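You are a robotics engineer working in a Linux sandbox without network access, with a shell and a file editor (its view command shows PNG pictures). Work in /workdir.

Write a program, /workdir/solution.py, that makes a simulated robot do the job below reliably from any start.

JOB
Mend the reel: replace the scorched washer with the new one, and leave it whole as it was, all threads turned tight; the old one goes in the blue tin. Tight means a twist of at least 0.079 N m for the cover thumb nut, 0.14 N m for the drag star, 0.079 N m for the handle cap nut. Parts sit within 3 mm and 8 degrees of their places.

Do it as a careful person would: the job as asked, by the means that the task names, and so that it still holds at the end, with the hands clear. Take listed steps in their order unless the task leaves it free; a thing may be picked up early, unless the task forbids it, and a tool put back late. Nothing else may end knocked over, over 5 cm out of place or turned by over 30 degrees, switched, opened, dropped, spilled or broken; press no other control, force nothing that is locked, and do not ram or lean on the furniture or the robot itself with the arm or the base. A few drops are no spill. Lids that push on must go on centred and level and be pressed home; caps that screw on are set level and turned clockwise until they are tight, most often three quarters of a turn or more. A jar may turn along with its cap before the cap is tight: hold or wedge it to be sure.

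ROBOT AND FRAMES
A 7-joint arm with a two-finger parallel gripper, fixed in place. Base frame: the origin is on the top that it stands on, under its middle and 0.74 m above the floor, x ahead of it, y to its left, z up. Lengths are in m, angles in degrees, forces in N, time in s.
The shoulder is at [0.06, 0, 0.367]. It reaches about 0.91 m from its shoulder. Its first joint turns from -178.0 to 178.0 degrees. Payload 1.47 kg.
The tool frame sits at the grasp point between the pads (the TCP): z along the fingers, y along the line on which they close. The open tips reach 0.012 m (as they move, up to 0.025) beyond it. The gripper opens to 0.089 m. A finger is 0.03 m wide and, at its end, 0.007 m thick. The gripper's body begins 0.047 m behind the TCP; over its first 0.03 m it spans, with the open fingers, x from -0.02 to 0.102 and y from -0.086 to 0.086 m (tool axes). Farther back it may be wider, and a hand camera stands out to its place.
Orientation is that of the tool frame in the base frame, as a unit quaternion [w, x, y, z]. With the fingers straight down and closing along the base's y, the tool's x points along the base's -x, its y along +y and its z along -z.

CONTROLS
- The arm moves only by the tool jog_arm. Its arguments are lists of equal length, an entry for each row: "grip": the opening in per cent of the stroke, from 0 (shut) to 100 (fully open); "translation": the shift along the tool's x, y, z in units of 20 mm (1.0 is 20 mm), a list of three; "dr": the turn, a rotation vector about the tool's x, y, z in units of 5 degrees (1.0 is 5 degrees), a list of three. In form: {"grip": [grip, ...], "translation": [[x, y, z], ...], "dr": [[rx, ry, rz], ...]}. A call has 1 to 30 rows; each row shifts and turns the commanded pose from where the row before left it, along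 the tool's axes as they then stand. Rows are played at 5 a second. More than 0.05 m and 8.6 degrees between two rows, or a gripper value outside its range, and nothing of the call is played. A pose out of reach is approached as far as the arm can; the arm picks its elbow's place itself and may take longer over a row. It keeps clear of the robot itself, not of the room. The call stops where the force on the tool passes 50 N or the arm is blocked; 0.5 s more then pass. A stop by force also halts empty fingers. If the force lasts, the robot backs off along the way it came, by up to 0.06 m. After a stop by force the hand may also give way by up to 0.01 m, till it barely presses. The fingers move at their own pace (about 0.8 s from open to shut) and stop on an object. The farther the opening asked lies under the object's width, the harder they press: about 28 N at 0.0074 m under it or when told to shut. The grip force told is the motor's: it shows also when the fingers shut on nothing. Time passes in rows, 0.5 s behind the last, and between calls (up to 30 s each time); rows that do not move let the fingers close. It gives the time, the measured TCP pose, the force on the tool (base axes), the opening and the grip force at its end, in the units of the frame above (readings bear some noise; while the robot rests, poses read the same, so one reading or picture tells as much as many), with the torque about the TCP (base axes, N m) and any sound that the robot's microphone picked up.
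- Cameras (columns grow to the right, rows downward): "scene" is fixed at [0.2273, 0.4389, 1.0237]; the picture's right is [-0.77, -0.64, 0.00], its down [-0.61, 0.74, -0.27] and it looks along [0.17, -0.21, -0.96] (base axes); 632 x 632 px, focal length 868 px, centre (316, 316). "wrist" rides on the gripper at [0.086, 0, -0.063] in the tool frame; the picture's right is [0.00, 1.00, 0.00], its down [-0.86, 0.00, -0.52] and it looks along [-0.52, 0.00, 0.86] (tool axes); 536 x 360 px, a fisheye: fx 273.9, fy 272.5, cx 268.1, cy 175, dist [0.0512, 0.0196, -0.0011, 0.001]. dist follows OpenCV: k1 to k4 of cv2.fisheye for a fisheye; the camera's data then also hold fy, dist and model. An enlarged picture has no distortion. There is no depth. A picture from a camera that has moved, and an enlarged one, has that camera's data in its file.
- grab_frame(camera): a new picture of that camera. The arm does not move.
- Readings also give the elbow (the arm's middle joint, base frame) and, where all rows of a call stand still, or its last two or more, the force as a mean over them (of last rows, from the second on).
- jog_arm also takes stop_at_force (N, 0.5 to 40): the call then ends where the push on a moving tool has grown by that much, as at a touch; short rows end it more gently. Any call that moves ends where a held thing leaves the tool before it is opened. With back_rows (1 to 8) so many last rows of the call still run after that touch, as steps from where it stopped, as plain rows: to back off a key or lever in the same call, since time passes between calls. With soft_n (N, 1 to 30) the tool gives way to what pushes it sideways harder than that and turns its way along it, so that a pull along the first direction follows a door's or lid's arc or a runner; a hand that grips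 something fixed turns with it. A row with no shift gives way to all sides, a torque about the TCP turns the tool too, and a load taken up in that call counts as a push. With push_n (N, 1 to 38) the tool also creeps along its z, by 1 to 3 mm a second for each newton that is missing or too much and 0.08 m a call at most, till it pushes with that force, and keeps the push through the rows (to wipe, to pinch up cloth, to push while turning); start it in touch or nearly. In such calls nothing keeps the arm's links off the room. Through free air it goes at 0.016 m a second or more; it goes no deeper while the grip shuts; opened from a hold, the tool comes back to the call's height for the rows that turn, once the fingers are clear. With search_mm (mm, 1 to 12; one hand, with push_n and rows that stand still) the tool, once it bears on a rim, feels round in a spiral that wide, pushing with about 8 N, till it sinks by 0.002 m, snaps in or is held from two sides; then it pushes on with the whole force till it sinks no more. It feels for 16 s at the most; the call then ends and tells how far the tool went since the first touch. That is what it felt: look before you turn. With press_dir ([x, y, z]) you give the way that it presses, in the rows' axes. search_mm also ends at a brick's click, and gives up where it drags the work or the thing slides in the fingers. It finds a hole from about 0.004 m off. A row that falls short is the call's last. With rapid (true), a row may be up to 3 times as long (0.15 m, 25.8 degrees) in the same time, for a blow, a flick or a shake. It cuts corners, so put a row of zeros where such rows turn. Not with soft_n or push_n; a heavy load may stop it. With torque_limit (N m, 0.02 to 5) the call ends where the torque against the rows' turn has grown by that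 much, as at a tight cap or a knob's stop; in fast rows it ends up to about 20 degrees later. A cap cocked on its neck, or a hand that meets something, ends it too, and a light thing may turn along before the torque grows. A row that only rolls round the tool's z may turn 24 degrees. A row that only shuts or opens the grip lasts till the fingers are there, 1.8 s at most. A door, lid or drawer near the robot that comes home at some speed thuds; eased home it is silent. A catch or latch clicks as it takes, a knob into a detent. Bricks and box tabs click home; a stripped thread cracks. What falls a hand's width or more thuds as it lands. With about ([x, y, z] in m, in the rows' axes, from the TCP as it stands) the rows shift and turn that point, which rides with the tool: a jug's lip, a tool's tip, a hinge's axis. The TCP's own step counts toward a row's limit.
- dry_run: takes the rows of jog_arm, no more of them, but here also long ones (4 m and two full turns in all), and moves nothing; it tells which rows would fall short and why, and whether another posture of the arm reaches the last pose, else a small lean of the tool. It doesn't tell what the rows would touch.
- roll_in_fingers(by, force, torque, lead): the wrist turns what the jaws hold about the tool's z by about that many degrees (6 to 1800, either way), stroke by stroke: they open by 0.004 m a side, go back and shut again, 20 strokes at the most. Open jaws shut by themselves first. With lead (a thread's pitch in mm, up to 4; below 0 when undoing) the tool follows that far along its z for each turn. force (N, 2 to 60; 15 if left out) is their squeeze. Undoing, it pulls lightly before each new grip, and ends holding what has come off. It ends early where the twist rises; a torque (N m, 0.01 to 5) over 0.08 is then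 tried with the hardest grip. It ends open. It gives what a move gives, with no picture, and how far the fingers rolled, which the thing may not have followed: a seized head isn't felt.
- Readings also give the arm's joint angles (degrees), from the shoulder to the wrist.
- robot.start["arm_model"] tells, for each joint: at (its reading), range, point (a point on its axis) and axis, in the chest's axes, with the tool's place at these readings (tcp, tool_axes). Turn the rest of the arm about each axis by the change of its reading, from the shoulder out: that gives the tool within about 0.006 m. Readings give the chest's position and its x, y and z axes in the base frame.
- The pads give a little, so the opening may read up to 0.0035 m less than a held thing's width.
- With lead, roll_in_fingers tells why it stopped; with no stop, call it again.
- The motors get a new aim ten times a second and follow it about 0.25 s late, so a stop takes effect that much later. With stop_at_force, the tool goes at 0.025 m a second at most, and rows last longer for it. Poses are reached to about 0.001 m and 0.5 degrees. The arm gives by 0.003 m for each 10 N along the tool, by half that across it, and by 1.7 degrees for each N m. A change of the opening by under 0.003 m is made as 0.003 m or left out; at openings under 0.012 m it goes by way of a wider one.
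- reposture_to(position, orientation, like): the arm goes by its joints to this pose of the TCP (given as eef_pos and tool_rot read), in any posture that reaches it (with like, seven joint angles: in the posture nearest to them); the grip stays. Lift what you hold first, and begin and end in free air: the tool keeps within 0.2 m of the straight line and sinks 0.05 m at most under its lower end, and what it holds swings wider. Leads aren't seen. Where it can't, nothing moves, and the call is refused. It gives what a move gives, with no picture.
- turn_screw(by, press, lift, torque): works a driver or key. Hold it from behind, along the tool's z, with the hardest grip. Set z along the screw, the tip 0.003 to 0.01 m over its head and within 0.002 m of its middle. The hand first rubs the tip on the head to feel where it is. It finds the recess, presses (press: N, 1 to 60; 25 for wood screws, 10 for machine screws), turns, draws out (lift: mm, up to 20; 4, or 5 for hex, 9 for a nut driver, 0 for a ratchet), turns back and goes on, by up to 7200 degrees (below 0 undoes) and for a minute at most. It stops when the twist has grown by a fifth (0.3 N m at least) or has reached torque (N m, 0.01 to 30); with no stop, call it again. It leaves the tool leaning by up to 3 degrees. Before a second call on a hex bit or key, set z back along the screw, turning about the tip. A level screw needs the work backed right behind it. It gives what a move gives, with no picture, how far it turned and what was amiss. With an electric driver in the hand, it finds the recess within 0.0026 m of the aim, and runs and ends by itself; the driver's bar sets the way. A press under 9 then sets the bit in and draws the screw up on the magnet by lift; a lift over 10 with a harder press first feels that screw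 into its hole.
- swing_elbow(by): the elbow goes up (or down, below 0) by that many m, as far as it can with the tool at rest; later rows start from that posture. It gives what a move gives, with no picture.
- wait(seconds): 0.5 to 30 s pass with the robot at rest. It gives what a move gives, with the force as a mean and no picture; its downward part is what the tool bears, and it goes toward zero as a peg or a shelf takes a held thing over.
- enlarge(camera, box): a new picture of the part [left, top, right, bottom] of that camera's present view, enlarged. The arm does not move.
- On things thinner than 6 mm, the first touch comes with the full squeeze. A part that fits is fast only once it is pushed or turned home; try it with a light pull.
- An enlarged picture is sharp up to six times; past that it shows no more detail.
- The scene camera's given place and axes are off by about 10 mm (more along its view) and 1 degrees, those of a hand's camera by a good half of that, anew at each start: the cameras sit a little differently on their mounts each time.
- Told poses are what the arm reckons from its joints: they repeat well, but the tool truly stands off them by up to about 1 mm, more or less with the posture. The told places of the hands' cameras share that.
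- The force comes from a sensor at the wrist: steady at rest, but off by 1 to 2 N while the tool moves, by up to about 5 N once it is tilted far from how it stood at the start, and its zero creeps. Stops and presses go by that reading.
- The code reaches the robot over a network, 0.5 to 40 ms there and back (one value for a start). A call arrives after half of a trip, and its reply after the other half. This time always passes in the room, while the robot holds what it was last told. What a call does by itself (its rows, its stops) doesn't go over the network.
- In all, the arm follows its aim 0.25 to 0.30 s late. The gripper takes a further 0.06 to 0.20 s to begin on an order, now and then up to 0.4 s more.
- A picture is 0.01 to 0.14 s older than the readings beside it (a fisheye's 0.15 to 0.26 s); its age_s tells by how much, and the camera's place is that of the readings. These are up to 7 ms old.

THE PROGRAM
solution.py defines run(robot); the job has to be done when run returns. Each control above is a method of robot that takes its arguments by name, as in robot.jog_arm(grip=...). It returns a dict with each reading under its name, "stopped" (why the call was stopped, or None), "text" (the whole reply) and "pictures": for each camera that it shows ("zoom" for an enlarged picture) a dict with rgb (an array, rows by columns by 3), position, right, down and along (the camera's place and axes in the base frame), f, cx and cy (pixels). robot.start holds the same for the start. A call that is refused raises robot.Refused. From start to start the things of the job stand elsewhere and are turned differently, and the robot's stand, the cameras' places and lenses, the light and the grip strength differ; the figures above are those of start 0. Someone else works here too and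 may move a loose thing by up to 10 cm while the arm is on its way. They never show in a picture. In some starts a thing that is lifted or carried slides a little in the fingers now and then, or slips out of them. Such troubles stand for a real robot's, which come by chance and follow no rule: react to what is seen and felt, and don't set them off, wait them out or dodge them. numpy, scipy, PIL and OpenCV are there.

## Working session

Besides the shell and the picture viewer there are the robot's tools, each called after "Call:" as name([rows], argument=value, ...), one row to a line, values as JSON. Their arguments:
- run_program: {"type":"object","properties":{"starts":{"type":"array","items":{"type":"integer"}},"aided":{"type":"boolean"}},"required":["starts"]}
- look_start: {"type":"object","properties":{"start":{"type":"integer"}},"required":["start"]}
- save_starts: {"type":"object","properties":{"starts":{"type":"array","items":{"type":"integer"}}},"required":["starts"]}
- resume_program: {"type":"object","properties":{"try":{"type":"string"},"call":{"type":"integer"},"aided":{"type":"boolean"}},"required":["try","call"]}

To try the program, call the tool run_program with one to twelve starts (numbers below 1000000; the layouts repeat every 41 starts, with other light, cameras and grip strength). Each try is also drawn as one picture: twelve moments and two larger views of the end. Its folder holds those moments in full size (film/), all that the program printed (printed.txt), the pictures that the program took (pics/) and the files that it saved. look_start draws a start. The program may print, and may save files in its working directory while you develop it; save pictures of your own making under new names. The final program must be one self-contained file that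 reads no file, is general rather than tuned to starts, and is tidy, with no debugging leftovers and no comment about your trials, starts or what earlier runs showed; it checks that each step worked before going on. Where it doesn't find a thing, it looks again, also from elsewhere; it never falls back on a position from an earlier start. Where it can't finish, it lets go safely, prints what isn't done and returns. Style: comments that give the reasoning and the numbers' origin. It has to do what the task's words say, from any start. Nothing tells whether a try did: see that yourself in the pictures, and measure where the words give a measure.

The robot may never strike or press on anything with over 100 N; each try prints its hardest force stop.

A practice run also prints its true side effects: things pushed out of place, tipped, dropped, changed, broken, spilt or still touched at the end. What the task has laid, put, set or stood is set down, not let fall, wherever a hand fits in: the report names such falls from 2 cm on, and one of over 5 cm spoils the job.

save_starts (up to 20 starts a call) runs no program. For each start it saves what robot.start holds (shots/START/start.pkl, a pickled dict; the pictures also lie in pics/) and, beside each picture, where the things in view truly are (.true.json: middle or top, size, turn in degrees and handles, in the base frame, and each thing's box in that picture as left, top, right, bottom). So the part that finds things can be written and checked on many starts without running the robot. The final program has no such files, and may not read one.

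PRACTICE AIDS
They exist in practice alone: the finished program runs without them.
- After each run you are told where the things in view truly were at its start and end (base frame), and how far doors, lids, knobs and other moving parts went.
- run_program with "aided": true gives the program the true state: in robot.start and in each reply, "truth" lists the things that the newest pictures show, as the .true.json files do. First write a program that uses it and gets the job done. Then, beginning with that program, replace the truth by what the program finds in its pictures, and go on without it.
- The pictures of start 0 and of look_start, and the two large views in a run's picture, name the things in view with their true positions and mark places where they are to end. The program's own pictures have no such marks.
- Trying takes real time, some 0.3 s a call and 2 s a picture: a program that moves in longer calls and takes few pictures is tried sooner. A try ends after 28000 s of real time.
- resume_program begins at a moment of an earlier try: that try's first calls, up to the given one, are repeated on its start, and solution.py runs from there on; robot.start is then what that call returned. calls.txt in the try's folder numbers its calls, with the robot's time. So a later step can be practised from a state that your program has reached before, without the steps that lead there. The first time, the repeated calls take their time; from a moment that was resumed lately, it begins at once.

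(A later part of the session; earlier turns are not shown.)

```bash
cd /workdir && cat dev/parts/30_shapes.py dev/parts/40_job.py
```

```text
# ----------------------------------------------------------------------------------------------
# The things, in mm, each from the middle of its foot
# ----------------------------------------------------------------------------------------------

def box(x0, x1, half):
    return [(x0, -half), (x1, -half), (x1, half), (x0, half)]


def nut_shape():
    """Thumb nuts and cap nut alike: a knurled drum under a flat, smooth top."""
    return (Shape().edge(disc(6.05), 12.8).edge(disc(8.35), 10.5, 24)
            .block(disc(8.2), 1, 10.5).block(disc(6.05), 10.5, 12.8))


def star_shape():
    arm = np.array([(9.5, -4.7), (25.8, -3.3), (27.3, -2.3), (27.9, 0), (27.3, 2.3), (25.8, 3.3), (9.5, 4.7)])
    star = Shape().edge(disc(4.9), 10, 24)
    for turn in range(0, 360, 60):
        outline = arm @ about_z(turn)[:2, :2].T
        star.edge(outline, 9.3, 24, closed=False).block(outline, 2, 9.3)
    return star


def handle_shape():
    """From its square hole: the counterweight lies at x = -27, the knob at x = 58."""
    handle = Shape().edge(disc(7, -27), 22.1, 32).edge(disc(8.5, -27), 20.3, 32).edge(box(-3.05, 3.05, 3.05), 6, 16)
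    for side in (-1, 1):
        handle.edge([(-18, 8 * side), (44, 7.4 * side)], 6, 40, closed=False)
    return handle.block(disc(8.5, -27), 6, 21).block(disc(11.5, 58), 10, 42).block(box(-30, 62, 7.4), 0, 6)


def cover_shape():
    cover = Shape().edge(disc(53.85), 20, 144).edge(disc(10.1), 37.1, 24).edge(disc(11.4), 35.3, 24)
    return cover.block(disc(53.85), 0, 20).block(disc(11.3), 22, 36)


def cover_holes():
    return Shape().edge(disc(8, 27), 22, 32).edge(disc(3.45, -22, -36), 22, 20).edge(disc(3.45, -22, 36), 22, 20)


def tin_shape():
    corner = disc(8)[:25] + [42, 32]
    rim = np.concatenate([corner, (corner * [-1, 1])[::-1], -corner, (corner * [1, -1])[::-1]])
    return Shape().edge(rim, 22, 120)


NUT, STAR, HANDLE, COVER, TIN = nut_shape(), star_shape(), handle_shape(), cover_shape(), tin_shape()
SLEEVE = Shape().edge(disc(5.08), 24, 32).edge(disc(6.16), 24, 32).edge(disc(7.05), 23.1, 32).block(disc(7), 0, 23)
WASHER = Shape().edge(disc(17.95), 5.6, 72).edge(disc(17.95), 0.4, 72).edge(disc(4.95), 6, 16).block(disc(17.95), 0, 5.6)
OPEN_FRAME = Shape().edge(disc(49.15), 84.2, 96).edge(disc(53.6), 84, 96).edge(disc(20, 27), 93.5).block(disc(21, 27), 84, 93.5)
TIP = Shape().edge(disc(1.52), 0, 24).edge(disc(2.5), -1.4, 16)     # of the shaft or a stud, from its top


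def mm(x, y, z, turn=0.0):
    return np.array([x / 1000, y / 1000, z / 1000, turn])


def within(frame, pose):
    """A pose given in a frame, in the axes that the frame itself is given in."""
    return np.r_[frame[:3] + about_z(frame[3]) @ pose[:3], frame[3] + pose[3]]


def relative(frame, pose):
    return np.r_[about_z(-frame[3]) @ (pose[:3] - frame[:3]), wrap(pose[3] - frame[3])]


def whole_reel_outline():
    """The few large features by which the whole reel is told from afar."""
    reel = Shape().edge(disc(53.85), 104, 64).edge(disc(8), 158, 12).edge(disc(8, 27), 158, 12).edge(disc(11, 85), 178, 16)
    for side in (-1, 1):
        reel.edge(disc(7, -22, 36 * side), 118, 12).edge([(36, 7.8 * side), (72, 7.4 * side)], 144, 14, closed=False)
    return reel


def placed(bulk, pose):
    """Upright cylinders, given as x, y, radius and top in mm from a pose, in m in the pose's frame."""
    rows = np.array(bulk, float) / 1000
    return np.c_[rows[:, :2] @ about_z(pose[3])[:2, :2].T + pose[:2], rows[:, 2], rows[:, 3] + pose[2]]


# The reel's frame: under the middle of its cover, at z = 0, with x towards the handle's knob.
# The board's frame is the same, as it was before the reel was touched.
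BOARD = 0.018                                 # height of the board's top
BOARD_X, BOARD_Y = (-0.38, 0.38), (-0.19, 0.11)
PEG = 0.030                                   # height at which the new washer lies on its peg
TIN_FLOOR = 0.004
SHAFT, STUDS = mm(27, 0, 153), (mm(-22, -36, 115.1), mm(-22, 36, 115.1))     # their tips
PITCH = 0.001        # of all three threads
THREAD = 0.006       # how far a nut rises till it is off

# What else stands in the hand's way: the bare reel, its cleats, and the leaflet leaning behind the board.
BARE_REEL = [(0, 0, 55, 94), (27, 0, 5, 153), (-22, -36, 4, 116), (-22, 36, 4, 116)]
FITTINGS = [(0, 0, 86, 34)] + [(x, y, 100, top) for x in range(-300, 301, 60) for y, top in ((250, 100), (290, 270))]


def on_board(spots, margin):
    x, y = spots[..., 0], spots[..., 1]
    return np.minimum(np.minimum(x - BOARD_X[0], BOARD_X[1] - x), np.minimum(y - BOARD_Y[0], BOARD_Y[1] - y)) > margin


class Thing:
    """bulk: upright cylinders that enclose it. period: after how many degrees it looks the same,
    0 if it is round. pose: where it was last seen, unless it is on the reel or in the hand."""

    def __init__(self, name, shape, bulk, period=0):
        self.name, self.shape, self.bulk, self.period = name, shape, bulk, period
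        self.pose = None


class Part(Thing):
    """seat: its foot on the reel. post: the tip that it goes on over. span: its width in the grip.
    wide: the opening at which the fingers pass round it. tips: how far over its foot they take it.
    tight: the twist to turn it to, if it has a thread."""

    def __init__(self, name, shape, bulk, seat, post, span, wide, tips, period=0, tight=0.0):
        super().__init__(name, shape, bulk, period)
        self.seat, self.post, self.tight = seat, post, tight
        self.span, self.wide, self.tips = span / 1000, wide / 1000, tips / 1000
        self.rise = 0.0      # how far over its seat it sits, while it is on its post

    @property
    def on_post(self):
        return self.seat + [0, 0, self.rise, 0]
# ----------------------------------------------------------------------------------------------
# The job
# ----------------------------------------------------------------------------------------------

SURVEY = 0.38        # TCP height for looking round, well over the leaflet (0.265)
LOOSE = 0.062        # no loose thing reaches higher; the tallest is the handle, 42 mm on the board


class Trouble(Exception):
    """A step did not work."""


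class Job:
    def __init__(self, robot):
        self.robot, self.arm = robot, Arm(robot)
        self.lens = robot.start["pictures"]["wrist"]
        pos, rot = self.arm.measured()
        self.lens_at = rot.T @ (np.array(self.lens["position"]) - pos)
        self.lens_axes = View(self.lens).told @ rot
        self.mount = np.zeros(6)
        self.reel = self.board = None
        self.held = self.hold = None     # the part in the fingers, and its pose from the TCP
        self.blocked = []                # places on the board that turned out not to be free

        # The twists are 1.7 times those asked for, as the wrist's reading wavers by 0.03 N m.
        nut, washer = [(0, 0, 9, 13)], [(0, 0, 18, 6)]
        crank = [(-27, 0, 9, 22), *((x, 0, 10, 6) for x in range(-12, 45, 14)), (58, 0, 12, 42)]
        self.cap = Part("handle cap nut", NUT, nut, mm(27, 0, 144), SHAFT, 15.6, 22, 3, tight=0.135)
        self.handle = Part("handle", HANDLE, crank, mm(27, 0, 138), SHAFT, 15, 23, 1, period=360)
        self.star = Part("drag star", STAR, [(0, 0, 28, 10)], mm(27, 0, 124), SHAFT, 50, 64, 3, period=60, tight=0.24)
        self.sleeve = Part("sleeve", SLEEVE, [(0, 0, 7, 24)], mm(27, 0, 100), SHAFT, 13.5, 22, 11)
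        self.nuts = [Part("cover thumb nut", NUT, nut, stud - mm(0, 0, 9.1), stud, 15.6, 24, 2.5, tight=0.135)
                     for stud in STUDS]
        self.cover = Part("cover", COVER + cover_holes(), [(0, 0, 54, 22), (0, 0, 12, 38)], mm(0, 0, 84), SHAFT,
                          22, 30, 25, period=360)
        self.old = Part("scorched washer", WASHER, washer, mm(27, 0, 94), SHAFT, 35.8, 42, 1)
        self.new = Part("new washer", WASHER, washer, mm(27, 0, 94), SHAFT, 35.8, 44, 1)
        self.tin = Thing("tin", TIN, [(x, y, 34, 22) for x in (-24, 24) for y in (-14, 14)], period=180)
        self.peg = Thing("peg", Shape(), [(0, 0, 12, 30)])
        self.stack = [self.cover, *self.nuts, self.sleeve, self.star, self.handle, self.cap]
        self.mounted = [self.old, *self.stack]
        self.things = [self.tin, self.peg, self.new, self.old, *self.stack]

    @property
    def facing(self):
        """The hand's usual yaw: the camera away from the knob, the fingers across the handle."""
        return self.reel[3] + 180

    # -- getting about -------------------------------------------------------------------------

    def must(self, stopped):
        """Makes sure that a move was played to its end and that what was held still is."""
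        part = self.held
        if part and ("left the tool" in (stopped or "") or self.arm.width < part.span - 0.005):
            part.pose = within(np.r_[self.arm.measured()[0], self.arm.yaw], self.hold)
            self.held = None
            if part in self.mounted:
                self.mounted.remove(part)
            dropped(self, part)
            raise Trouble(f"the {part.name} slipped out of the fingers")
        if stopped:
            raise Trouble(f"the arm was stopped: {stopped}")

    def feel(self, goals, **options):
        """A move that may end at a touch or a twist; True if it did."""
        stopped = self.arm.follow(goals, **options)
        touched = bool(stopped) and "asked" in stopped
        self.must(None if touched else stopped)
        return touched

    def feel_to(self, z, force, step=0.001):
        return self.feel([(np.r_[self.arm.pos[:2], z], self.arm.yaw, self.arm.opening)], step=step, stop_at_force=force)

    def obstacles(self, without=None):
        """Upright cylinders (x, y, radius, top) round all that is known to stand about."""
        groups = [(FITTINGS, self.board), (BARE_REEL, self.reel)]
        groups += [(part.bulk, within(self.reel, part.on_post)) for part in self.mounted if part is not self.held]
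        groups += [(thing.bulk, thing.pose) for thing in self.things if thing.pose is not None and thing is not without]
        return np.concatenate([placed(bulk, pose) for bulk, pose in groups])

    @staticmethod
    def lowest(spots, yaws, opening, obstacles, margin, load=(), foot=0.0):
        """For each spot and yaw, the lowest TCP height at which the hand passes over the obstacles.

        load are the cylinders of a held part, from the TCP, and foot is its height."""
        dx, dy = np.moveaxis(obstacles[None, :, :2] - spots[:, None, :2], -1, 0)
        cos, sin = (f(np.radians(yaws)).reshape(-1, 1) for f in (np.cos, np.sin))
        x, y = dx * cos + dy * sin, dy * cos - dx * sin
        # Finger tips, their links, the body with the camera, the wrist: x from, x to, y either way, underside.
        hand = [(-0.015, 0.015, opening / 2 + 0.013, -tip_reach(opening)), (-0.015, 0.015, opening / 2 + 0.03, 0.015),
                (-0.02, 0.102, 0.086, 0.047), (-0.05, 0.105, 0.086, 0.077)]
        gaps = [(np.hypot(x - np.clip(x, back, ahead), y - np.clip(y, -side, side)), under)
                for back, ahead, side, under in hand]
        gaps += [(np.hypot(x - cx, y - cy) - radius, foot) for cx, cy, radius, _ in load]
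        return np.max([np.where(gap < obstacles[:, 2] + margin, obstacles[:, 3] - under, 0).max(1)
                       for gap, under in gaps], axis=0)

    def clear_height(self, spots, yaws, opening):
        """The TCP height at which the hand and its load are clear over everything near these spots."""
        load, foot = (placed(self.held.bulk, self.hold), self.hold[2]) if self.held else ((), -tip_reach(0.018))
        width = self.held.span if self.held else opening
        # A part may slide down in the fingers by about 5 mm.
        return (0.007 if self.held else 0.004) + max(LOOSE - foot, self.lowest(spots, yaws, width, self.obstacles(), 0.012, load, foot).max())

    def travel(self, pos, yaw, opening=None):
        """Up, across and down; no higher than needed, so that a part that slips doesn't fall far."""
        arm, pos = self.arm, np.array(pos[:3])
        opening = arm.opening if opening is None else opening
        needed = self.clear_height(np.linspace(arm.pos, pos, 60), np.linspace(arm.yaw, yaw, 60), max(opening, arm.width))
        goals = []
        # The arm lags by a quarter of a second: two more rows at each corner keep it from being cut.
        if arm.pos[2] < needed - 0.001:
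            goals += [(np.r_[arm.pos[:2], max(needed, pos[2]) if self.held else needed], arm.yaw, arm.opening)] * 3
        if pos[2] < needed - 0.001:
            goals += [(np.r_[pos[:2], needed], yaw, opening)] * 3
        self.must(arm.follow(goals + [(pos, yaw, opening)], step=0.03))

    # -- looking ---------------------------------------------------------------------------------

    def settle(self):
        """The wrist camera's pictures are a quarter of a second old, so the arm has to be at rest."""
        time.sleep(0.5)

    def frame(self):
        self.settle()
        return View(self.arm.call("grab_frame", camera="wrist")["pictures"]["wrist"], self.mount)

    def zoom(self, point, radius):
        """An enlarged wrist picture of what lies within radius of the point."""
        self.settle()
        pos, rot = self.arm.measured()
        right, down, along = self.lens_axes @ rot.T
        whole = View({**self.lens, "position": pos + rot @ self.lens_at, "right": right, "down": down,
                      "along": along}, self.mount)
        # Enlarging by more than six shows nothing new: 45 px to either side of 536.
        half = int(np.clip(radius / whole.grain(point[:3]), 45, whole.size[1] // 2 - 1))
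        x, y = np.clip(whole.pixels(point[:3]), half, whole.size - half).astype(int).tolist()
        reply = self.arm.call("enlarge", camera="wrist", box=[x - half, y - half, x + half, y + half])
        return View(reply["pictures"]["zoom"], self.mount)

    def look(self, point, radius, height, slant=None, turn=0):
        """Takes the camera to that height over the point, or higher if the hand needs the room.

        It looks at that slant from the plumb line, or as nearly plumb as its field allows."""
        yaw = self.facing + turn
        rot = fingers_down(yaw)
        for height in np.arange(height, 0.45, 0.01):
            # The picture ends about 5 degrees beyond the plumb line.
            angle = slant or max(np.degrees(np.arctan(radius / height)) - 3, 7)
            eye = point[:3] + [0, 0, height] + rot[:, 0] * height * np.tan(np.radians(angle))
            pos = eye - rot @ (self.lens_at + self.lens_axes.T @ self.mount[:3])
            pos[:2] = PIVOT + (pos[:2] - PIVOT) * np.clip(radius_of(pos), NEAR, FAR - 0.04) / radius_of(pos)
            if pos[2] >= self.clear_height(pos[None], [yaw], self.arm.width):
                break
        self.travel(pos, yaw)
        return self.zoom(point, radius)

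    # -- finding the reel ------------------------------------------------------------------------

    @staticmethod
    def reel_guesses(view):
        """Dark discs as large as the cover, each with its best fit of the whole reel, best first."""
        rim, outline, guesses = Shape().edge(disc(53.85), 104, 96), whole_reel_outline(), []
        # The camera may be 12 mm nearer or farther than told, which changes the sizes seen.
        for z in (-0.012, 0, 0.012):
            for _, pose in search(view, rim, np.r_[PIVOT, z, 0], 0.7, 0.003, keep=6):
                inner, middle, outer = (np.exp(view.sample(Shape().edge(disc(r), 104).at(pose).points[None])).mean(2) - 25
                                        for r in (35, 45, 70))
                if np.median([inner, middle]) < 0.75 * np.percentile(outer, 70):
                    guesses += search(view, outline, pose, 0.006, 0.002, range(0, 360, 8))
        return sorted(guesses, key=lambda guess: -guess[0])

    def hover(self, xy):
        """Brings the camera high over a spot, on the side away from the robot."""
        yaw = np.degrees(np.arctan2(xy[1], xy[0] - PIVOT[0]))
        distance = np.clip(radius_of(xy), 0.3, 0.55)
        pos = np.r_[PIVOT, SURVEY] + about_z(yaw)[:, 0] * distance
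        self.must(self.arm.reposture(pos, yaw))

    def find_reel(self):
        """Tries the likeliest places from above, then all round, till a close fit bears one out."""
        pictures = self.robot.start["pictures"].values()
        guesses = sorted((g for picture in pictures for g in self.reel_guesses(View(picture))), key=lambda g: -g[0])
        spots = []
        for score, pose in guesses:
            if score > 0.4 and all(np.linalg.norm(pose[:2] - spot) > 0.15 for spot in spots):
                spots.append(pose[:2])
        spots += [PIVOT + 0.5 * about_z(yaw)[:2, 0] for yaw in (-90, -45, 0, 45, 90)]
        for spot in spots:
            self.hover(spot)
            for score, pose in self.reel_guesses(self.frame())[:1]:
                note(f"guess {score:.2f} {pose}")
                yaw = self.arm.yaw - 180 + wrap(pose[3] + 180 - self.arm.yaw)
                if score > 0.45 and self.calibrate(np.r_[pose[:2], 0, yaw]):
                    return
        raise Trouble("the reel was not found")

    def calibrate(self, guess):
        """Finds the reel and the wrist camera's mounting error together, from several sides."""
        self.reel, self.board, self.mount = guess, guess, np.zeros(6)
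        shape, views, poses = self.reel_shape(), [], []
        for turn, slant in ((0, 18), (0, 38), (-45, 22), (80, 34), (140, 18)):
            view = self.look(within(guess, mm(10, 0, 110)), 0.088, 0.21, slant, turn)
            # Each view by itself first: it sees the reel displaced by the camera's own error.
            around = poses[0] if poses else guess
            tries = [(around + [0, 0, z, 0], range(-12, 13, 3)) for z in np.arange(-0.02, 0.021, 0.005)] \
                if not poses else [(around, (-2, 0, 2))]
            _, pose = max((search(view, shape, p, 0.04, 0.001, turns)[0] for p, turns in tries), key=lambda r: r[0])
            pose, fit = refine([view], shape, pose, (0, 1, 2, 3), 0.002)
            note(f"calib view {_:.2f} {fit:.2f} {relative(guess, pose) * [1e3, 1e3, 1e3, 1]}")
            if fit < 0.3:
                return False
            views.append(view)
            poses.append(pose)

        def misses(unknown, seen):
            put, out = shape.at(np.r_[unknown[6:8], 0, unknown[8]]), []
            for view, (index, across, pixels, clear) in zip(views, seen):
                view.remount(unknown[:6])
                out.append(((view.pixels(put.points[index]) - pixels) * across).sum(1) * clear)
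            return np.concatenate(out)

        unknown = np.r_[self.mount, poses[0][:2], poses[0][3]]
        for width in (0.0006, 0.0005, 0.0004):
            seen = []
            for view, pose in zip(views, poses):
                index, across, found, clear = trace(view, shape.at(pose), width)
                pixels = view.pixels(found)
                seen.append((index, unit(view.pixels(found + across * 1e-4) - pixels), pixels, clear))
            for loss in ("linear", "soft_l1"):
                unknown = least_squares(misses, unknown, args=(seen,), loss=loss, f_scale=0.5,
                                        x_scale=[0.001] * 8 + [0.1]).x
            error = np.median(np.abs(misses(unknown, seen)))
            poses = [np.r_[unknown[6:8], 0, unknown[8]]] * len(views)
        note(f"mount {unknown[:3] * 1e3} {np.degrees(unknown[3:6])} reel {poses[0]} error {error:.2f}")
        if error > 0.8:
            return False
        self.mount, self.reel, self.board = unknown[:6], poses[0], poses[0]
        return True
```

```bash
cd /workdir && cat dev/parts/50_find.py dev/parts/70_run.py dev/debug.py dev/r1.py dev/r3.py dev/r5.py tmp/mk.py
```

```text
    def reel_shape(self, without=None):
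        """What can be seen of the reel as it now is. The star's turn and what lies deep are left out."""
        shape = Shape() if self.cover in self.mounted else Shape() + OPEN_FRAME
        for part in self.mounted:
            if part is self.star and part is not without:
                shape.block(disc(28, 27), 126, 134 + 1000 * part.rise)
            elif part is not self.sleeve and part is not without:
                shape += part.shape.at(part.on_post)
        for post in (SHAFT, *STUDS):
            shape += TIP.at(post)
        return shape.block(disc(4, 27), 94, 138).block(disc(2.5, 27), 138, 151)

    def see_reel(self):
        """The reel sits loose in its cleats: it shifts by a few mm and turns while it is worked on."""
        shape = self.reel_shape()
        for turn in (0, 60, -45):
            view = self.look(within(self.reel, mm(5, 0, 110)), 0.07, 0.19, turn=turn)
            _, pose = search(view, shape, self.reel, 0.008, 0.0005, np.arange(-21, 21.1, 1.5))[0]
            pose, fit = refine([view], shape, pose)
            note(f"reel {_:.2f} {fit:.2f} {relative(self.reel, pose) * [1e3, 1e3, 1e3, 1]}")
            if fit > 0.35:
                self.reel = pose
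                return
        raise Trouble("the reel is not as it should be")

    # -- finding the parts -----------------------------------------------------------------------

    @staticmethod
    def extent(shape, pose):
        """The middle of a shape's edges, and how far they reach from there."""
        points = shape.at(pose).points
        middle = (points.min(0) + points.max(0)) / 2
        return middle, np.linalg.norm(points - middle, axis=1).max()

    @staticmethod
    def turns(period, step):
        """The turns at which to try a shape whose own is known to 12 degrees; a star's never is."""
        return (0,) if not period else np.arange(-30, 30, step) if period == 60 else np.arange(-12, 12.1, step)

    def pinpoint(self, shape, pose, period=0, reach=0.003, others=()):
        """A close look from straight above, where an error in height hardly counts."""
        middle, radius = self.extent(shape, pose)
        radius += reach + 0.003
        view = self.look(middle, radius, max(0.125, 3 * radius))
        _, found = search(view, shape, pose, reach, max(0.00015, radius / 150), self.turns(period, 1.5), others)[0]
        found, fit = refine([view], shape, found, (0, 1, 3) if period else (0, 1), 0.0006, others)
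        note(f"  pinpoint {_:.2f} {fit:.2f} {relative(pose, found) * [1e3, 1e3, 1e3, 1]}")
        return found, fit, view

    def on_reel(self, part):
        """Where a part sits on its post, or None: its height from the side, the rest from above."""
        self.see_reel()
        seat, length = within(self.reel, part.seat), part.post[2] - part.seat[2]
        others = self.reel_shape(part).at(self.reel).blocks
        middle, radius = self.extent(part.shape, seat)
        side = self.look(middle + [0, 0, length / 2], radius + 0.3 * length + 0.005, max(0.14, 2.5 * radius), 35)
        score, pose = max((search(side, part.shape, seat + [0, 0, rise, 0], 0.001, max(0.00025, radius / 80),
                                  self.turns(part.period, 3), others)[0] for rise in np.arange(0, length, 0.002)),
                          key=lambda found: found[0])
        pose, fit, above = self.pinpoint(part.shape, pose, part.period, others=others)
        pose, both = refine([above, side], part.shape, pose, (0, 1, 2, 3) if part.period else (0, 1, 2), 0.0008, others)
        note(f"  on reel {score:.2f} {both:.2f} {relative(seat, pose) * [1e3, 1e3, 1e3, 1]}")
        if min(fit, both) < 0.4 or np.linalg.norm(pose[:2] - seat[:2]) > 0.003:
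            return None
        part.rise = max(0.0, pose[2] - seat[2])
        return pose

    def known(self, without):
        """Blocks round the things whose places are known, to be left out of a search."""
        shape = Shape()
        for x, y, radius, top in self.obstacles(without):
            if radius < 0.08:
                shape.block(disc(1000 * radius + 2, 1000 * x, 1000 * y), 1000 * BOARD, 1000 * top + 2)
        return shape.blocks

    def ground(self, pose):
        """The height of what a thing stands on there: the board, or else the table."""
        return BOARD if on_board(relative(self.board, pose), -0.003) else 0.0

    def seek(self, thing, around, reach, heights):
        """Searches from several sides for a thing that stands at one of the heights."""
        _, radius = self.extent(thing.shape, around)
        turns = np.arange(0, thing.period or 1, 4)
        for turn, slant in ((0, 25), (75, 22), (-60, 22), (0, 42)):
            view = self.look(np.r_[around[:2], BOARD], reach + radius, 0.3, slant, turn)
            view.ignore(self.known(thing))
            found = [guess for z in heights for guess in search(view, thing.shape, np.r_[around[:2], z, around[3]], reach,
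                                                                max(0.0006, radius / 40), turns, keep=3)
                     if z in (PEG, self.ground(guess[1]))]
            for score, pose in sorted(found, key=lambda guess: -guess[0])[:3]:
                note(f"seek {thing.name} {score:.2f} {relative(self.board, pose)}")
                if score > 0.35 and radius_of(pose) < FAR + 0.03:
                    pose, fit, _ = self.pinpoint(thing.shape, pose, thing.period, 0.006)
                    if fit > 0.45:
                        return pose
        raise Trouble(f"the {thing.name} was not found")

    def locate(self, thing):
        """Looks where a thing was last seen, then round about: it may have been moved by 0.1 m."""
        if thing.pose[2] < 0.04:
            pose, fit, _ = self.pinpoint(thing.shape, thing.pose, thing.period, 0.006)
            if fit > 0.45:
                thing.pose = pose
                return
        thing.pose = self.seek(thing, thing.pose, 0.13, (BOARD, 0))

    def survey_board(self):
        """The new washer and the tin stand between the reel and the robot."""
        if self.tin.pose is None:
            self.tin.pose = self.seek(self.tin, within(self.board, mm(220, -90, 0)), 0.17, (BOARD, 0))
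        self.new.pose = self.seek(self.new, within(self.board, mm(170, -80, 0)), 0.13, (PEG, BOARD))
        self.peg.pose = self.new.pose * [1, 1, 0, 1] + [0, 0, BOARD, 0]
def run(robot):
    job = Job(robot)
    steps = job.steps()
    while steps:
        try:
            job.persist(*steps[0][1:])
        except Trouble:
            break
        steps.pop(0)
    try:
        job.persist(job.free_hand)
    except Trouble:
        job.arm.move(opening=job.held.wide if job.held else None)
    print("Not done: " + "; ".join(step[0] for step in steps) if steps else "The reel is mended.")
np.set_printoptions(precision=3, suppress=True, linewidth=200)
import pickle, base64, traceback
def note(text):
    with open('log.txt','a') as f: f.write(text+'\n')
def guarded(f):
    def run(robot):
        try: f(robot)
        except Exception as e: note(traceback.format_exc()); print('FAILED',repr(e)[:200])
    return run
_calls=[0]
def show(job,tag=''):
    a=job.arm; r=a.now; p,R=a.measured(); T=about_z(-job.reel[3]); d=T@(p-job.reel[:3])*1e3; F=T@a.force; e=T@(p-a.pos)*1e3
    skip=('t','eef_pos','tool_rot','ft_force','wrist_torque','width','finger_force','joint angles','elbow','chest position','chest axes',"joints allow a turn about the tool's z of",'mean force')
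    extra=[l for l in r['text'].split('\n') if l.split(':')[0] not in skip and 'asked' not in l]
    foot=f" foot={job.foot()*1e3:.1f}" if job.held else f" tip={(p[2]-tip_reach(a.width))*1e3:.1f}"
    note(f"  {tag} c={_calls[0]} t={r['t']:.0f} p=({d[0]:.1f},{d[1]:.1f}){foot} e=({e[0]:.1f},{e[1]:.1f},{e[2]:.1f}) yaw={wrap(yaw_of(R)-job.facing):.1f} w={a.width*1e3:.1f} F=({F[0]:.1f},{F[1]:.1f},{F[2]:.1f}) Tz={a.twist} "+' | '.join(extra)[:90])
_oc=Arm.call
def _call(self,name,**k):
    _calls[0]+=1; r=_oc(self,name,**k)
    if 'thud' in r['text'] or 'crack' in r['text']: note(f"!! sound c={_calls[0]} "+[l for l in r['text'].split('\n') if 'thud' in l or 'crack' in l][0])
    return r
Arm.call=_call
def dropped(job,part):
    show(job,f"!! DROP {part.name} at {relative(job.board,part.pose)}"); save(job,f'drop{_calls[0]}')
def troubled(job,t):
    if job.reel is not None: show(job,f"!! TROUBLE {t}")
    else: note(f"!! TROUBLE {t}")
    save(job,f'c{_calls[0]}')
def save(job,tag):
    d=dict(job.__dict__); d.pop('robot'); a=d.pop('arm'); d['_arm']={k:v for k,v in a.__dict__.items() if k not in('robot','now')}; d['_calls']=_calls[0]
    d.pop('lens'); parts=job.things
    class P(pickle.Pickler):
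        def persistent_id(s,o):
            if isinstance(o,Thing): return ('part',parts.index(o))
    d['_parts']=[{k:v for k,v in p.__dict__.items() if k in('pose','rise','lie')} for p in parts]
    for k in [k for k in d if k.startswith('view')]: d.pop(k)
    with open(f'state_{tag}.pkl','wb') as f: P(f).dump(d)
    note(f'[saved {tag} at call {_calls[0]}]')
def restore(robot,blob):
    import io
    job=Job.__new__(Job); job.robot=robot; job.arm=Arm(robot)
    st=dict(robot.start); pic=robot.grab_frame(camera='wrist')['pictures']['wrist']; st['pictures']={'wrist':pic}
    class Fake: start=st
    f=Job(Fake); parts=f.things; job.__dict__.update({k:v for k,v in f.__dict__.items() if k not in('robot','arm')})
    class U(pickle.Unpickler):
        def persistent_load(s,i): return parts[i[1]]
    d=U(io.BytesIO(base64.b64decode(blob))).load()
    job.arm.__dict__.update(d.pop('_arm')); _calls[0]=d.pop('_calls')+1
    for p,v in zip(parts,d.pop('_parts')): p.__dict__.update(v)
    job.__dict__.update(d); return job
def do_steps(job,first=0,last=99):
    for i,(name,*step) in list(enumerate(job.steps()))[first:last]:
        job._step=i; note(f"== {i} {name}"); job.persist(*step); job._step=i+1; save(job,f's{i+1}')
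    job.free_hand(); note('DONE')
@guarded
def run(robot):
    do_steps(Job(robot))
@guarded
def run(robot):
    job=restore(robot,STATE); job.free_hand(); do_steps(job,job._step)
# harness: lets each part go on its way from the reel, to see how fallen parts come to rest
import json
def truth_of(rep,job):
    out=[]
    for t in rep.get('truth',[]) if isinstance(rep.get('truth'),list) else rep.get('truth',{}).get('things',[]):
        if 'centre' in t: out.append(t)
    return out
@guarded
def run(robot):
    job=Job(robot); arm=job.arm; job.persist(job.find_reel); job.persist(job.survey_board)
    rng=np.random.default_rng(int(abs(job.mount[0])*1e7))
    for part in job.stack[::-1]+[job.old]:
        job.take_off(part)
        yaw=arm.yaw; pose=job.free_place(part,job.hold,yaw); pos=job.tcp_for(pose,yaw)
        z=job.clear_height(np.linspace(arm.pos,pos,60),np.full(60,yaw),0)
        if arm.pos[2]<z-0.001: arm.move(np.r_[arm.pos[:2],z])
        start=arm.pos.copy(); end=np.r_[pos[:2],arm.pos[2]]; n=int(np.ceil(np.linalg.norm(end-start)/0.03))
        k=int(rng.choice([0,1,1,2,2,3,4])); k=min(k,n)
        goals=[(start,yaw,0 if k else part.span+0.012)]*1+[(start+(end-start)*(i+1)/n,yaw,0 if i+1<k else part.span+0.012) for i in range(n)]
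        arm.follow(goals); job.held=None
        guess=np.r_[(start+(end-start)*k/n)[:2],0.06,yaw+job.hold[3]]
        time.sleep(1.5); arm.move(dz=0.05)
        seen={}; calls=[]
        for turn,slant,h,r in ((0,25,0.3,0.15),(75,22,0.3,0.15),(-60,22,0.3,0.15),(120,25,0.3,0.15)):
            job.look(np.r_[guess[:2],0.06],r,h,slant,turn); calls.append(_calls[0])
            for t in truth_of(arm.now,job): seen.setdefault((t['name'],tuple(np.round(t['centre'][:2],2))),t)
        nm={'handle':'reel handle','sleeve':'drag sleeve','cover':'reel side cover'}.get(part.name,part.name)
        c=[t for t in seen.values() if t['name']==nm]
        others=[within(job.reel,p.seat) if p in job.mounted else p.pose for p in job.nuts if p is not part]
        if part in job.nuts: c=[t for t in c if all(np.linalg.norm(np.array(t['centre'][:2])-o[:2])>0.006 for o in others)]
        rec=dict(part=part.name,k=k,n=n,calls=calls,reel=job.reel.tolist(),board=job.board.tolist(),mount=job.mount.tolist(),guess=guess.tolist(),truth=c[:1],
                 mounted=[job.things.index(p) for p in job.mounted],poses=[None if p.pose is None else p.pose.tolist() for p in job.things],index=job.things.index(part))
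        open('falls.jsonl','a').write(json.dumps(rec)+'\n')
        if not c: note(f"FALL {part.name} k={k}/{n} not seen"); part.pose=guess+[1,1,0,0]; continue
        t=c[0]; rel=relative(job.reel,np.r_[t['centre'],t['yaw']])
        note(f"FALL {part.name} k={k}/{n} at {np.round(rel*[1e3,1e3,1e3,1])} tilt {t['tilt']} z {t['foot_top_z']}")
        part.pose=np.r_[t['centre'][:2],t['foot_top_z'][0],t['yaw']]
        if t['foot_top_z'][1]>0.07:
            if np.linalg.norm(rel[:2]-part.post[:2])<0.02 and t['tilt']<8 and k==0:
                part.pose=None; job.mounted.append(part); job.take_off(part); job.lay_down()
            else: return
import sys,glob,base64,py_compile
def source():
    out=''
    for f in sorted(glob.glob('/workdir/dev/parts/*.py')):
        t=open(f).read().rstrip('\n')+'\n'
        out+=('\n' if t.startswith('    ') else '\n\n' if out else '')+t
    return out
if __name__=='__main__':
    src=source()+'\n\n'+open('/workdir/dev/debug.py').read()
    if len(sys.argv)>2: src+='STATE=%r\n'%base64.b64encode(open(sys.argv[2],'rb').read())
    src+=open(sys.argv[1]).read()
    open('/workdir/solution.py','w').write(src); py_compile.compile('/workdir/solution.py',doraise=True)
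```

```bash
cd /workdir && cat dev/parts/60_hold.py
```

```text
    # -- holding ---------------------------------------------------------------------------------

    def grip_point(self, part, pose, yaw):
        # The cap nut is held 4 mm towards the camera, so that the fingers miss the counterweight.
        pos = pose[:3] - about_z(yaw)[:, 0] * (0.004 if part is self.cap else 0)
        return pos + [0, 0, part.tips + tip_reach(part.span)]

    def between_fingers(self, thing, pose):
        """Looks from where the hand is. Returns how far the thing is from pose, in the hand's axes."""
        middle, radius = self.extent(thing.shape, pose)
        view = self.zoom(middle, radius + 0.008)
        hand, half = np.r_[self.arm.measured()[0], self.arm.yaw], 500 * self.arm.width
        fingers = Shape()
        for side in (-1, 1):
            fingers.block([(x, side * y) for x in (-15, 15) for y in (half, half + 12)], -1000 * tip_reach(self.arm.width), 40)
        others = fingers.at(hand).blocks
        _, found = search(view, thing.shape, pose, 0.006, 0.0003, range(-6, 7, 2) if thing.period else (0,), others)[0]
        free = (0, 1, 3) if thing.period else (0, 1)
        found, fit = refine([view], thing.shape, found, free, 0.0006, others)
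        tilted, fit2 = refine([view], thing.shape, np.r_[found, 0, 0], (*free, 2, 4), 0.0006, others)
        off = np.r_[about_z(-hand[3]) @ (found - pose)[:3], wrap(found[3] - pose[3]), tilted[4]]
        note(f"  between {_:.2f} {fit:.2f} {off * [1e3, 1e3, 1e3, 1, 1]} | {fit2:.2f} {about_z(-hand[3]) @ (tilted[:3] - pose[:3]) * 1e3}")
        return off if fit > 0.3 else np.full(5, np.inf)

    def grasp(self, part, pose, yaw):
        arm, pos = self.arm, self.grip_point(part, pose, yaw)
        # Of the handle, only the counterweight (22 mm) comes near the fingers.
        above = pos[2] - part.tips + 0.006 + (0.022 if part is self.handle else part.shape.points[:, 2].max())
        self.travel(np.r_[pos[:2], above], yaw, part.wide)
        if part not in self.mounted and np.hypot(*self.between_fingers(part, pose)[:2]) > 0.003:
            raise Trouble(f"the {part.name} is no longer where it was")
        # The force reading wavers while the arm moves, so only a second stop counts.
        if all(self.feel_to(pos[2], 3, 0.003) and arm.pos[2] > pos[2] + 0.0015 for _ in range(2)):
            raise Trouble(f"the fingers met something beside the {part.name}")
        self.must(arm.move(opening=0))
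        show(self, "grasp")
        if abs(arm.width - part.span) > 0.0025:
            arm.move(opening=part.wide)
            raise Trouble(f"the fingers did not close on the {part.name}")
        # The jaws centre it sideways, and square it if it isn't round.
        self.held, part.pose = part, None
        self.hold = relative(np.r_[arm.measured()[0], yaw], pose) * [1, 0, 1, 1]
        if part is not self.cover:
            self.hold[3] = 180 * round(self.hold[3] / 180) if part is self.handle else 180

    def release(self):
        part, self.held = self.held, None
        self.must(self.arm.move(opening=part.wide))
        self.must(self.arm.move(dz=0.02, step=0.005))

    def tcp_for(self, pose, yaw):
        """Where the TCP has to be for the held part's foot to be at pose."""
        pos = pose[:3] - about_z(yaw) @ self.hold[:3]
        return pose[:3] - self.arm.axes(pos, yaw) @ (self.hold[:3] * [1, -1, -1])

    def foot(self):
        return self.arm.measured()[0][2] + self.hold[2]

    def pick_up(self, part, usual):
        """Takes a loose part, with the hand as near the usual yaw as the things round it allow."""
        self.locate(part)
        step = {self.star: 60, self.handle: 180}.get(part, 15)
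        first = usual + (wrap(part.pose[3] - usual, step) if part.period else 0)
        yaws = [yaw for yaw in first + np.arange(-360, 361, step) if abs(yaw - self.facing) <= 150]
        for margin in (0.008, 0.004, 0.0):
            for yaw in sorted(yaws, key=lambda yaw: abs(yaw - usual)):
                pos = self.grip_point(part, part.pose, yaw)
                others = self.obstacles(part)
                others = others[np.linalg.norm(others[:, :2] - part.pose[:2], axis=1) > 0.005]     # its peg
                if self.lowest(pos[None], [yaw], part.wide, others, margin)[0] < pos[2] and self.arm.reaches(pos, yaw):
                    self.grasp(part, part.pose, yaw)
                    return
        raise Trouble(f"there is no room for the fingers round the {part.name}")

    # -- laying down -----------------------------------------------------------------------------

    def free_place(self, part, hold, yaw, kept=()):
        """The nearest place on the board with room for the part and the hand, within easy reach."""
        grid = np.stack(np.meshgrid(np.arange(*BOARD_X, 0.005), np.arange(*BOARD_Y, 0.005)), -1).reshape(-1, 2)
        fits = np.ones(len(grid), bool)
        for x, y, radius, _ in placed(part.bulk, np.r_[0, 0, 0, yaw + hold[3] - self.board[3]]):
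            fits &= on_board(grid + [x, y], radius + 0.02)
        spots = grid @ about_z(self.board[3])[:2, :2].T + self.board[:2]
        obstacles = np.array([*self.obstacles(), *self.blocked, *kept])
        fits &= self.lowest(spots - (about_z(yaw) @ hold[:3])[:2], [yaw], part.wide, obstacles, 0.009,
                            placed(part.bulk, hold), hold[2]) < BOARD - hold[2]
        reach = radius_of(spots)
        fits &= (reach > NEAR + 0.005) & (reach < FAR - 0.03)
        if not fits.any():
            raise Trouble(f"there is no room to lay the {part.name} down")
        # Best are near places, reached without crossing the reel, from which a shift by 0.1 m
        # doesn't take a part out of reach.
        way = spots - within(self.reel, part.post)[:2]
        cost = np.linalg.norm(way, axis=1) - unit(way) @ (about_z(self.reel[3]) @ part.post[:3])[:2] \
            + np.abs(reach - np.clip(reach, NEAR + 0.02, FAR - 0.1))
        return np.r_[spots[np.argmin(np.where(fits, cost, np.inf))], BOARD, yaw + hold[3]]

    def set_down(self, pose, yaw):
        """Lowers the held part till it bears, and lets go; False if it met something too early."""
        pos = self.tcp_for(pose, yaw)
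        self.travel(pos + [0, 0, 0.04], yaw)
        self.feel_to(pos[2] + 0.008, 3, 0.005)
        for _ in range(4):
            touched = self.feel_to(pos[2] - 0.004, 2)
            show(self, f"set {touched} {(self.foot() - pose[2]) * 1e3:.1f}")
            if self.foot() < pose[2] + 0.002:
                break
        # A part that has slid in the fingers hangs lower, but by less than the 12 mm that they hold.
        if self.foot() > pose[2] + 0.012:
            return False
        self.held.pose = pose
        self.release()
        return True

    def lay_down(self):
        """Lays the held part on the board, turned as it sits on the reel if the wrist can do that."""
        part, kept = self.held, []
        yaw = self.facing + np.clip(wrap(180 - self.hold[3]), -120, 120) if part.period == 360 else self.arm.yaw
        if self.new.pose is not None:
            kept.append([*self.new.pose[:2], 0.036, BOARD + 0.01])     # for the fingers that fetch it
        if self.cover in self.mounted:
            place = self.free_place(self.cover, mm(0, 0, -50, 180), self.facing, kept)
            kept.append([*place[:2], 0.058, BOARD + 0.01])
        for _ in range(3):
            pose = self.free_place(part, self.hold, yaw, kept)
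            note(f"place {part.name} {relative(self.board, pose)}")
            if self.set_down(pose, yaw):
                return
            self.blocked.append([*pose[:2], 0.04, LOOSE])
        raise Trouble(f"the {part.name} could not be laid down")

    # -- threads ---------------------------------------------------------------------------------

    def sweep(self, part):
        """The yaws between which the hand works a thread, and the angle from flat to flat.

        The camera stays off the leaflet's side; at the cap nut the fingers stay off the counterweight."""
        low, high = (-36, 36) if part is self.cap else (-60, 120)
        return self.facing + low, self.facing + high, 60 if part is self.star else 36

    def arc(self, axis, end, opening, lead=0.0, pace=23.0):
        """Goals that turn the hand about an upright axis, rising by lead for each turn to the left."""
        start, z = self.arm.yaw, self.arm.pos[2]
        yaws = np.linspace(start, end, max(1, int(np.ceil(abs(end - start) / pace))) + 1)[1:]
        return [(np.r_[self.tcp_for(axis, yaw)[:2], z + lead * (yaw - start) / 360], yaw, opening) for yaw in yaws]

    def regrip(self, axis, yaw):
        part, back = self.held, self.arc(axis, yaw, self.held.wide)
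        stopped = self.arm.follow([(self.arm.pos, self.arm.yaw, part.wide), *back, (back[-1][0], yaw, 0)])
        self.must(stopped)

    def comes_free(self, slack):
        """Pulls lightly, a mm at a time: the reel would tilt at about 4 N."""
        arm, start = self.arm, self.arm.pos.copy()
        for rise in (0.001, 0.002, 0.003, 0.004, 0.005):
            self.must(arm.follow([(start + [0, 0, rise], arm.yaw, arm.opening)] * 3))
            note(f"  pull {rise} {slack - arm.force[2]:.1f}")
            if slack - arm.force[2] > 2.0:
                self.must(arm.move(start))
                return False
        return True

    def unscrew(self, part, pose):
        """Turns the part left, stroke by stroke, till it is off its thread and hangs in the fingers."""
        arm = self.arm
        while part.rise < THREAD + 4 * PITCH:
            start, end, _ = self.sweep(part)
            if not self.held:
                shift = wrap(pose[3] - start, part.period) if part.period else 0
                self.settle()
                slack = arm.force
                self.grasp(part, pose, start + shift)
            else:
                self.regrip(pose, start + shift)
            self.must(arm.follow(self.arc(pose, end + shift, 0, PITCH, 23 if part.rise > 0.0004 else 12)))
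            part.rise += PITCH * (end - start) / 360
            show(self, f"undo {part.rise * 1e3:.1f}")
            if part.rise > THREAD - 0.6 * PITCH and self.comes_free(slack[2]):
                return
            # A tight thread turns the reel along at first, and the hand then drags it sideways.
            if np.hypot(*(arm.force - slack)[:2]) > 4.5 and part.rise < THREAD - PITCH:
                self.release()
                pose = self.seen_on_reel(part)
        self.release()
        raise Trouble(f"the {part.name} does not come off")

    def screw_on(self, part, seat):
        """Starts the thread, runs the part down and turns it tight."""
        arm = self.arm
        end, start, flat = self.sweep(part)
        slack = arm.force[2]
        self.feel_down(seat, seat[2] + THREAD + 0.0015)
        for _ in range(3):
            self.must(arm.move(dz=-0.001))
            turned = 0
            while turned < 140:
                if arm.yaw < start - 1:
                    self.regrip(seat, start)
                self.feel(self.arc(seat, end, 0, PITCH, 12), torque_limit=part.tight)
                turned += start - end
            show(self, "started")
            if not self.comes_free(slack):
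                break
            self.must(arm.follow(self.arc(seat, start, 0)))
            self.feel_down(seat, seat[2] + THREAD + 0.0015)
        else:
            raise Trouble(f"the thread of the {part.name} does not take")
        self.mounted.append(part)
        seated = False
        while turned < 9 * 360:
            self.regrip(seat, arm.yaw + flat * np.floor((start - arm.yaw + 1) / flat))
            before = arm.yaw
            # A stop comes a quarter of a second late, so the last turn before the seat is slow.
            goals = self.arc(seat, end, 0, PITCH, 3 if seated else 23 if turned < 4.9 * 360 else 6)[:30]
            # If the fingers slip before that twist, a quarter less is still over what is asked.
            stopped = self.feel(goals, torque_limit=part.tight * (1 if turned < 7 * 360 else 0.75))
            turned += before - arm.yaw
            show(self, f"do {turned / 360:.2f} {stopped}")
            # It is tight once the twist is met again at once, from a fresh grip.
            if seated and stopped and before - arm.yaw < 15:
                return
            seated = stopped
        raise Trouble(f"the {part.name} does not get tight")

    # -- taking apart ----------------------------------------------------------------------------

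    def seen_on_reel(self, part):
        pose = self.on_reel(part)
        if pose is None:
            raise Trouble(f"the {part.name} is not on its post")
        return pose

    def lift_off(self):
        """Draws the held part off its post; if it jams, it is left there."""
        part = self.held
        clear = max(part.post[2] + 0.007 - self.hold[2], self.arm.pos[2])
        jammed = all(self.feel_to(clear, 4, 0.003) for _ in range(4))
        show(self, f"lifted {jammed}")
        if part in self.mounted:
            self.mounted.remove(part)
        if jammed:
            self.mounted.append(part)
            self.must(self.arm.move(dz=-0.002))
            self.release()
            raise Trouble(f"the {part.name} jams on its post")

    def take_off(self, part):
        pose = self.seen_on_reel(part)
        if part.tight:
            self.unscrew(part, pose)
        else:
            self.grasp(part, pose, self.facing + (wrap(pose[3] + 180 - self.facing) if part.period else 0))
        self.lift_off()

    def remove(self, part):
        if part in self.mounted:
            self.take_off(part)
            self.lay_down()
        self.locate(part)

    def in_tin(self):
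        """True if the old washer lies inside the tin, whose floor is 96 by 76 mm."""
        self.locate(self.tin)
        pose, fit, _ = self.pinpoint(WASHER, self.tin.pose + [0, 0, TIN_FLOOR, 0], reach=0.032)
        if fit > 0.4 and (np.abs(relative(self.tin.pose, pose)[:2]) < [0.034, 0.024]).all():
            self.old.pose = pose
            return True
        return False

    def place_in_tin(self):
        """Where on the tin's floor to lay the washer, and the hand's yaw for it.

        The middle is best. But the robot's base plate may be in the hand's way, and a tin that
        juts out over the board's edge must be loaded on the side that is borne."""
        straight = self.facing + wrap(self.tin.pose[3] - self.facing, 180)
        # The open fingers need 33 mm to either side, the washer 18 mm.
        options = [(straight, x, 0) for x in (0, -10, 10, -20, 20)]
        options += [(straight + turn, x, y) for turn in (90, -90) for x in (0, -10, 10) for y in (0, -12, 12)
                    if abs(straight + turn - self.facing) < 135]
        for margin, self.arm.near in ((0.01, NEAR), (0.01, NEAR + 0.06), (-1, NEAR), (-1, NEAR + 0.06)):
            for yaw, x, y in options:
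                floor = within(self.tin.pose, mm(x, y, 1000 * TIN_FLOOR))
                if on_board(relative(self.board, floor), margin) and self.arm.reaches(self.tcp_for(floor, yaw), yaw):
                    return floor, yaw
        raise Trouble("the tin is out of reach")

    def discard(self, part):
        if part not in self.mounted and self.in_tin():
            return
        self.locate(self.tin)
        if part in self.mounted:
            self.take_off(part)
        else:
            self.pick_up(part, self.facing)
        for _ in range(3):
            floor, yaw = self.place_in_tin()
            note(f"tin place {relative(self.tin.pose, floor)} {yaw - self.facing:.0f} {self.arm.near}")
            self.travel(self.tcp_for(floor, yaw) + [0, 0, 0.045], yaw)
            if np.hypot(*self.between_fingers(self.tin, self.tin.pose)[:2]) < 0.004 and self.set_down(floor, yaw):
                break
            self.locate(self.tin)
        self.arm.near = NEAR
        if self.held or not self.in_tin():
            raise Trouble(f"the {part.name} did not get into the tin")

    # -- putting together ------------------------------------------------------------------------

    def seat_of(self, part):
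        """Where a part's foot has to go, from the reel as a whole and a close look at its post's tip."""
        self.see_reel()
        post, seat = within(self.reel, part.post), within(self.reel, part.seat)
        tip, fit, _ = self.pinpoint(TIP, post, reach=0.002)
        return seat + (tip - post) * (0.7 if fit > 0.4 and np.linalg.norm(tip - post) < 0.0015 else 0)

    def held_offset(self):
        """How far the held part is seen to be from where the arm's readings put it, in the hand's axes.

        Those are off by up to 1 mm, differently at each yaw, and a nut finds its stud only from 0.7 mm."""
        off = self.between_fingers(self.held, within(np.r_[self.arm.measured()[0], self.arm.yaw], self.hold))
        if (np.abs(off) > [0.0028, 0.0028, 1, 3, 6]).any():
            raise Trouble(f"the {self.held.name} has slid in the fingers")
        return off[:4]

    def aim_at(self, seat, yaw, off):
        """The TCP's place and the yaw that put the held part, seen with that offset, on seat."""
        yaw -= off[3] if self.held.period == 360 else 0
        return self.tcp_for(seat, yaw) - about_z(yaw) @ off[:3], yaw

    def feel_down(self, seat, depth):
        """Lowers the held part on its post till it bears below depth.

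        Where it catches, it is first aimed anew by a look at it, then nudged about."""
        arm, part = self.arm, self.held
        nudges = [(0.001 * np.cos(a), 0.001 * np.sin(a), 0) for a in np.radians([0, 180, 90, 270, 45, 225, 135, 315])]
        if part.period == 360:
            # A degree moves the cover's holes by 0.8 mm; the handle's square needs more.
            nudges[2:2] = [(0, 0, turn * (1 if part is self.cover else 2.5)) for turn in (1, -1, 2, -2)]
        left = None
        for attempt in range(30):
            before = self.foot()
            self.feel_to(part.seat[2] - self.hold[2] - 0.003, 2.5 if part.tight else 4 if attempt else 3,
                         0.0005 if before < depth + 0.008 else 0.001)
            show(self, "down")
            if self.foot() < depth:
                return
            if before - self.foot() > 0.003 or not attempt:
                left = None      # it may have been a false stop: first go on straight
                continue
            if left is None:
                aim, yaw = self.aim_at(seat, seat[3] - self.hold[3] if part.period == 360 else arm.yaw, self.held_offset())
                yaw, left = arm.yaw + wrap(yaw - arm.yaw), [(0, 0, 0), *nudges]
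            if not left:
                break
            x, y, turn = left.pop(0)
            self.must(arm.move(dz=0.0015))
            self.must(arm.move(np.r_[aim[:2] + [x, y], arm.pos[2]], yaw + turn))
        raise Trouble(f"the {part.name} catches on its post")

    def seated(self, part):
        """Within half the 3 mm and 8 degrees allowed; the star's height is seen less surely."""
        pose = self.on_reel(part)
        return pose is not None and part.rise < (0.0025 if part is self.star else 0.0015) \
            and (part.period != 360 or abs(wrap(pose[3] - self.reel[3])) < 4)

    def install(self, part):
        if part in self.mounted:
            if not part.tight and self.seated(part):
                return
            self.remove(part)
        seat = self.seat_of(part)
        yaw = self.sweep(part)[1] if part.tight else self.facing
        self.pick_up(part, yaw)
        if part.period == 360:
            yaw += wrap(seat[3] - self.hold[3] - yaw)
            if abs(yaw - self.facing) > 45:
                raise Trouble(f"the {part.name} has to be laid down the right way round first")
        off = self.held_offset()
        self.must(self.arm.move(dz=0.012, step=0.004))
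        self.travel(*self.aim_at(np.r_[seat[:2], part.post[2] + 0.003], yaw, off))
        show(self, "over")
        if part.tight:
            self.screw_on(part, seat)
        else:
            # The cover's lip may catch 2 mm early; let go there, it centres itself.
            self.feel_down(seat, seat[2] + (0.0028 if part is self.cover else 0.0015))
            self.mounted.append(part)
        part.rise = 0.0
        self.release()
        if not self.seated(part):
            raise Trouble(f"the {part.name} is not down on its seat")

    # -- the whole -------------------------------------------------------------------------------

    def free_hand(self):
        """Leaves a held part on its thread, or else lays it on the board, and rises clear."""
        self.arm.near = NEAR
        if self.held in self.mounted:
            self.release()
        elif self.held:
            if np.linalg.norm(self.arm.pos[:2] - self.reel[:2]) < 0.05:
                self.lift_off()
            self.lay_down()
        self.must(self.arm.move(np.r_[self.arm.pos[:2], max(self.arm.pos[2], 0.25)], step=0.015))

    def persist(self, step, *parts):
        """Each step starts from whatever state it finds, so after a trouble it is simply done again."""
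        for attempt in range(7):
            try:
                if attempt:
                    self.free_hand()
                step(*parts)
                return
            except (Trouble, self.robot.Refused) as trouble:
                print(f"{trouble}")
                troubled(self, trouble)
        raise Trouble("too many tries")

    def steps(self):
        return [("find the reel", self.find_reel), ("find the new washer and the tin", self.survey_board),
                *((f"take off the {part.name}", self.remove, part) for part in self.stack[::-1]),
                ("put the scorched washer in the tin", self.discard, self.old),
                *((f"put on the {part.name}", self.install, part) for part in (self.new, *self.stack)),
                ("make sure that the scorched washer is in the tin", self.discard, self.old)]
```

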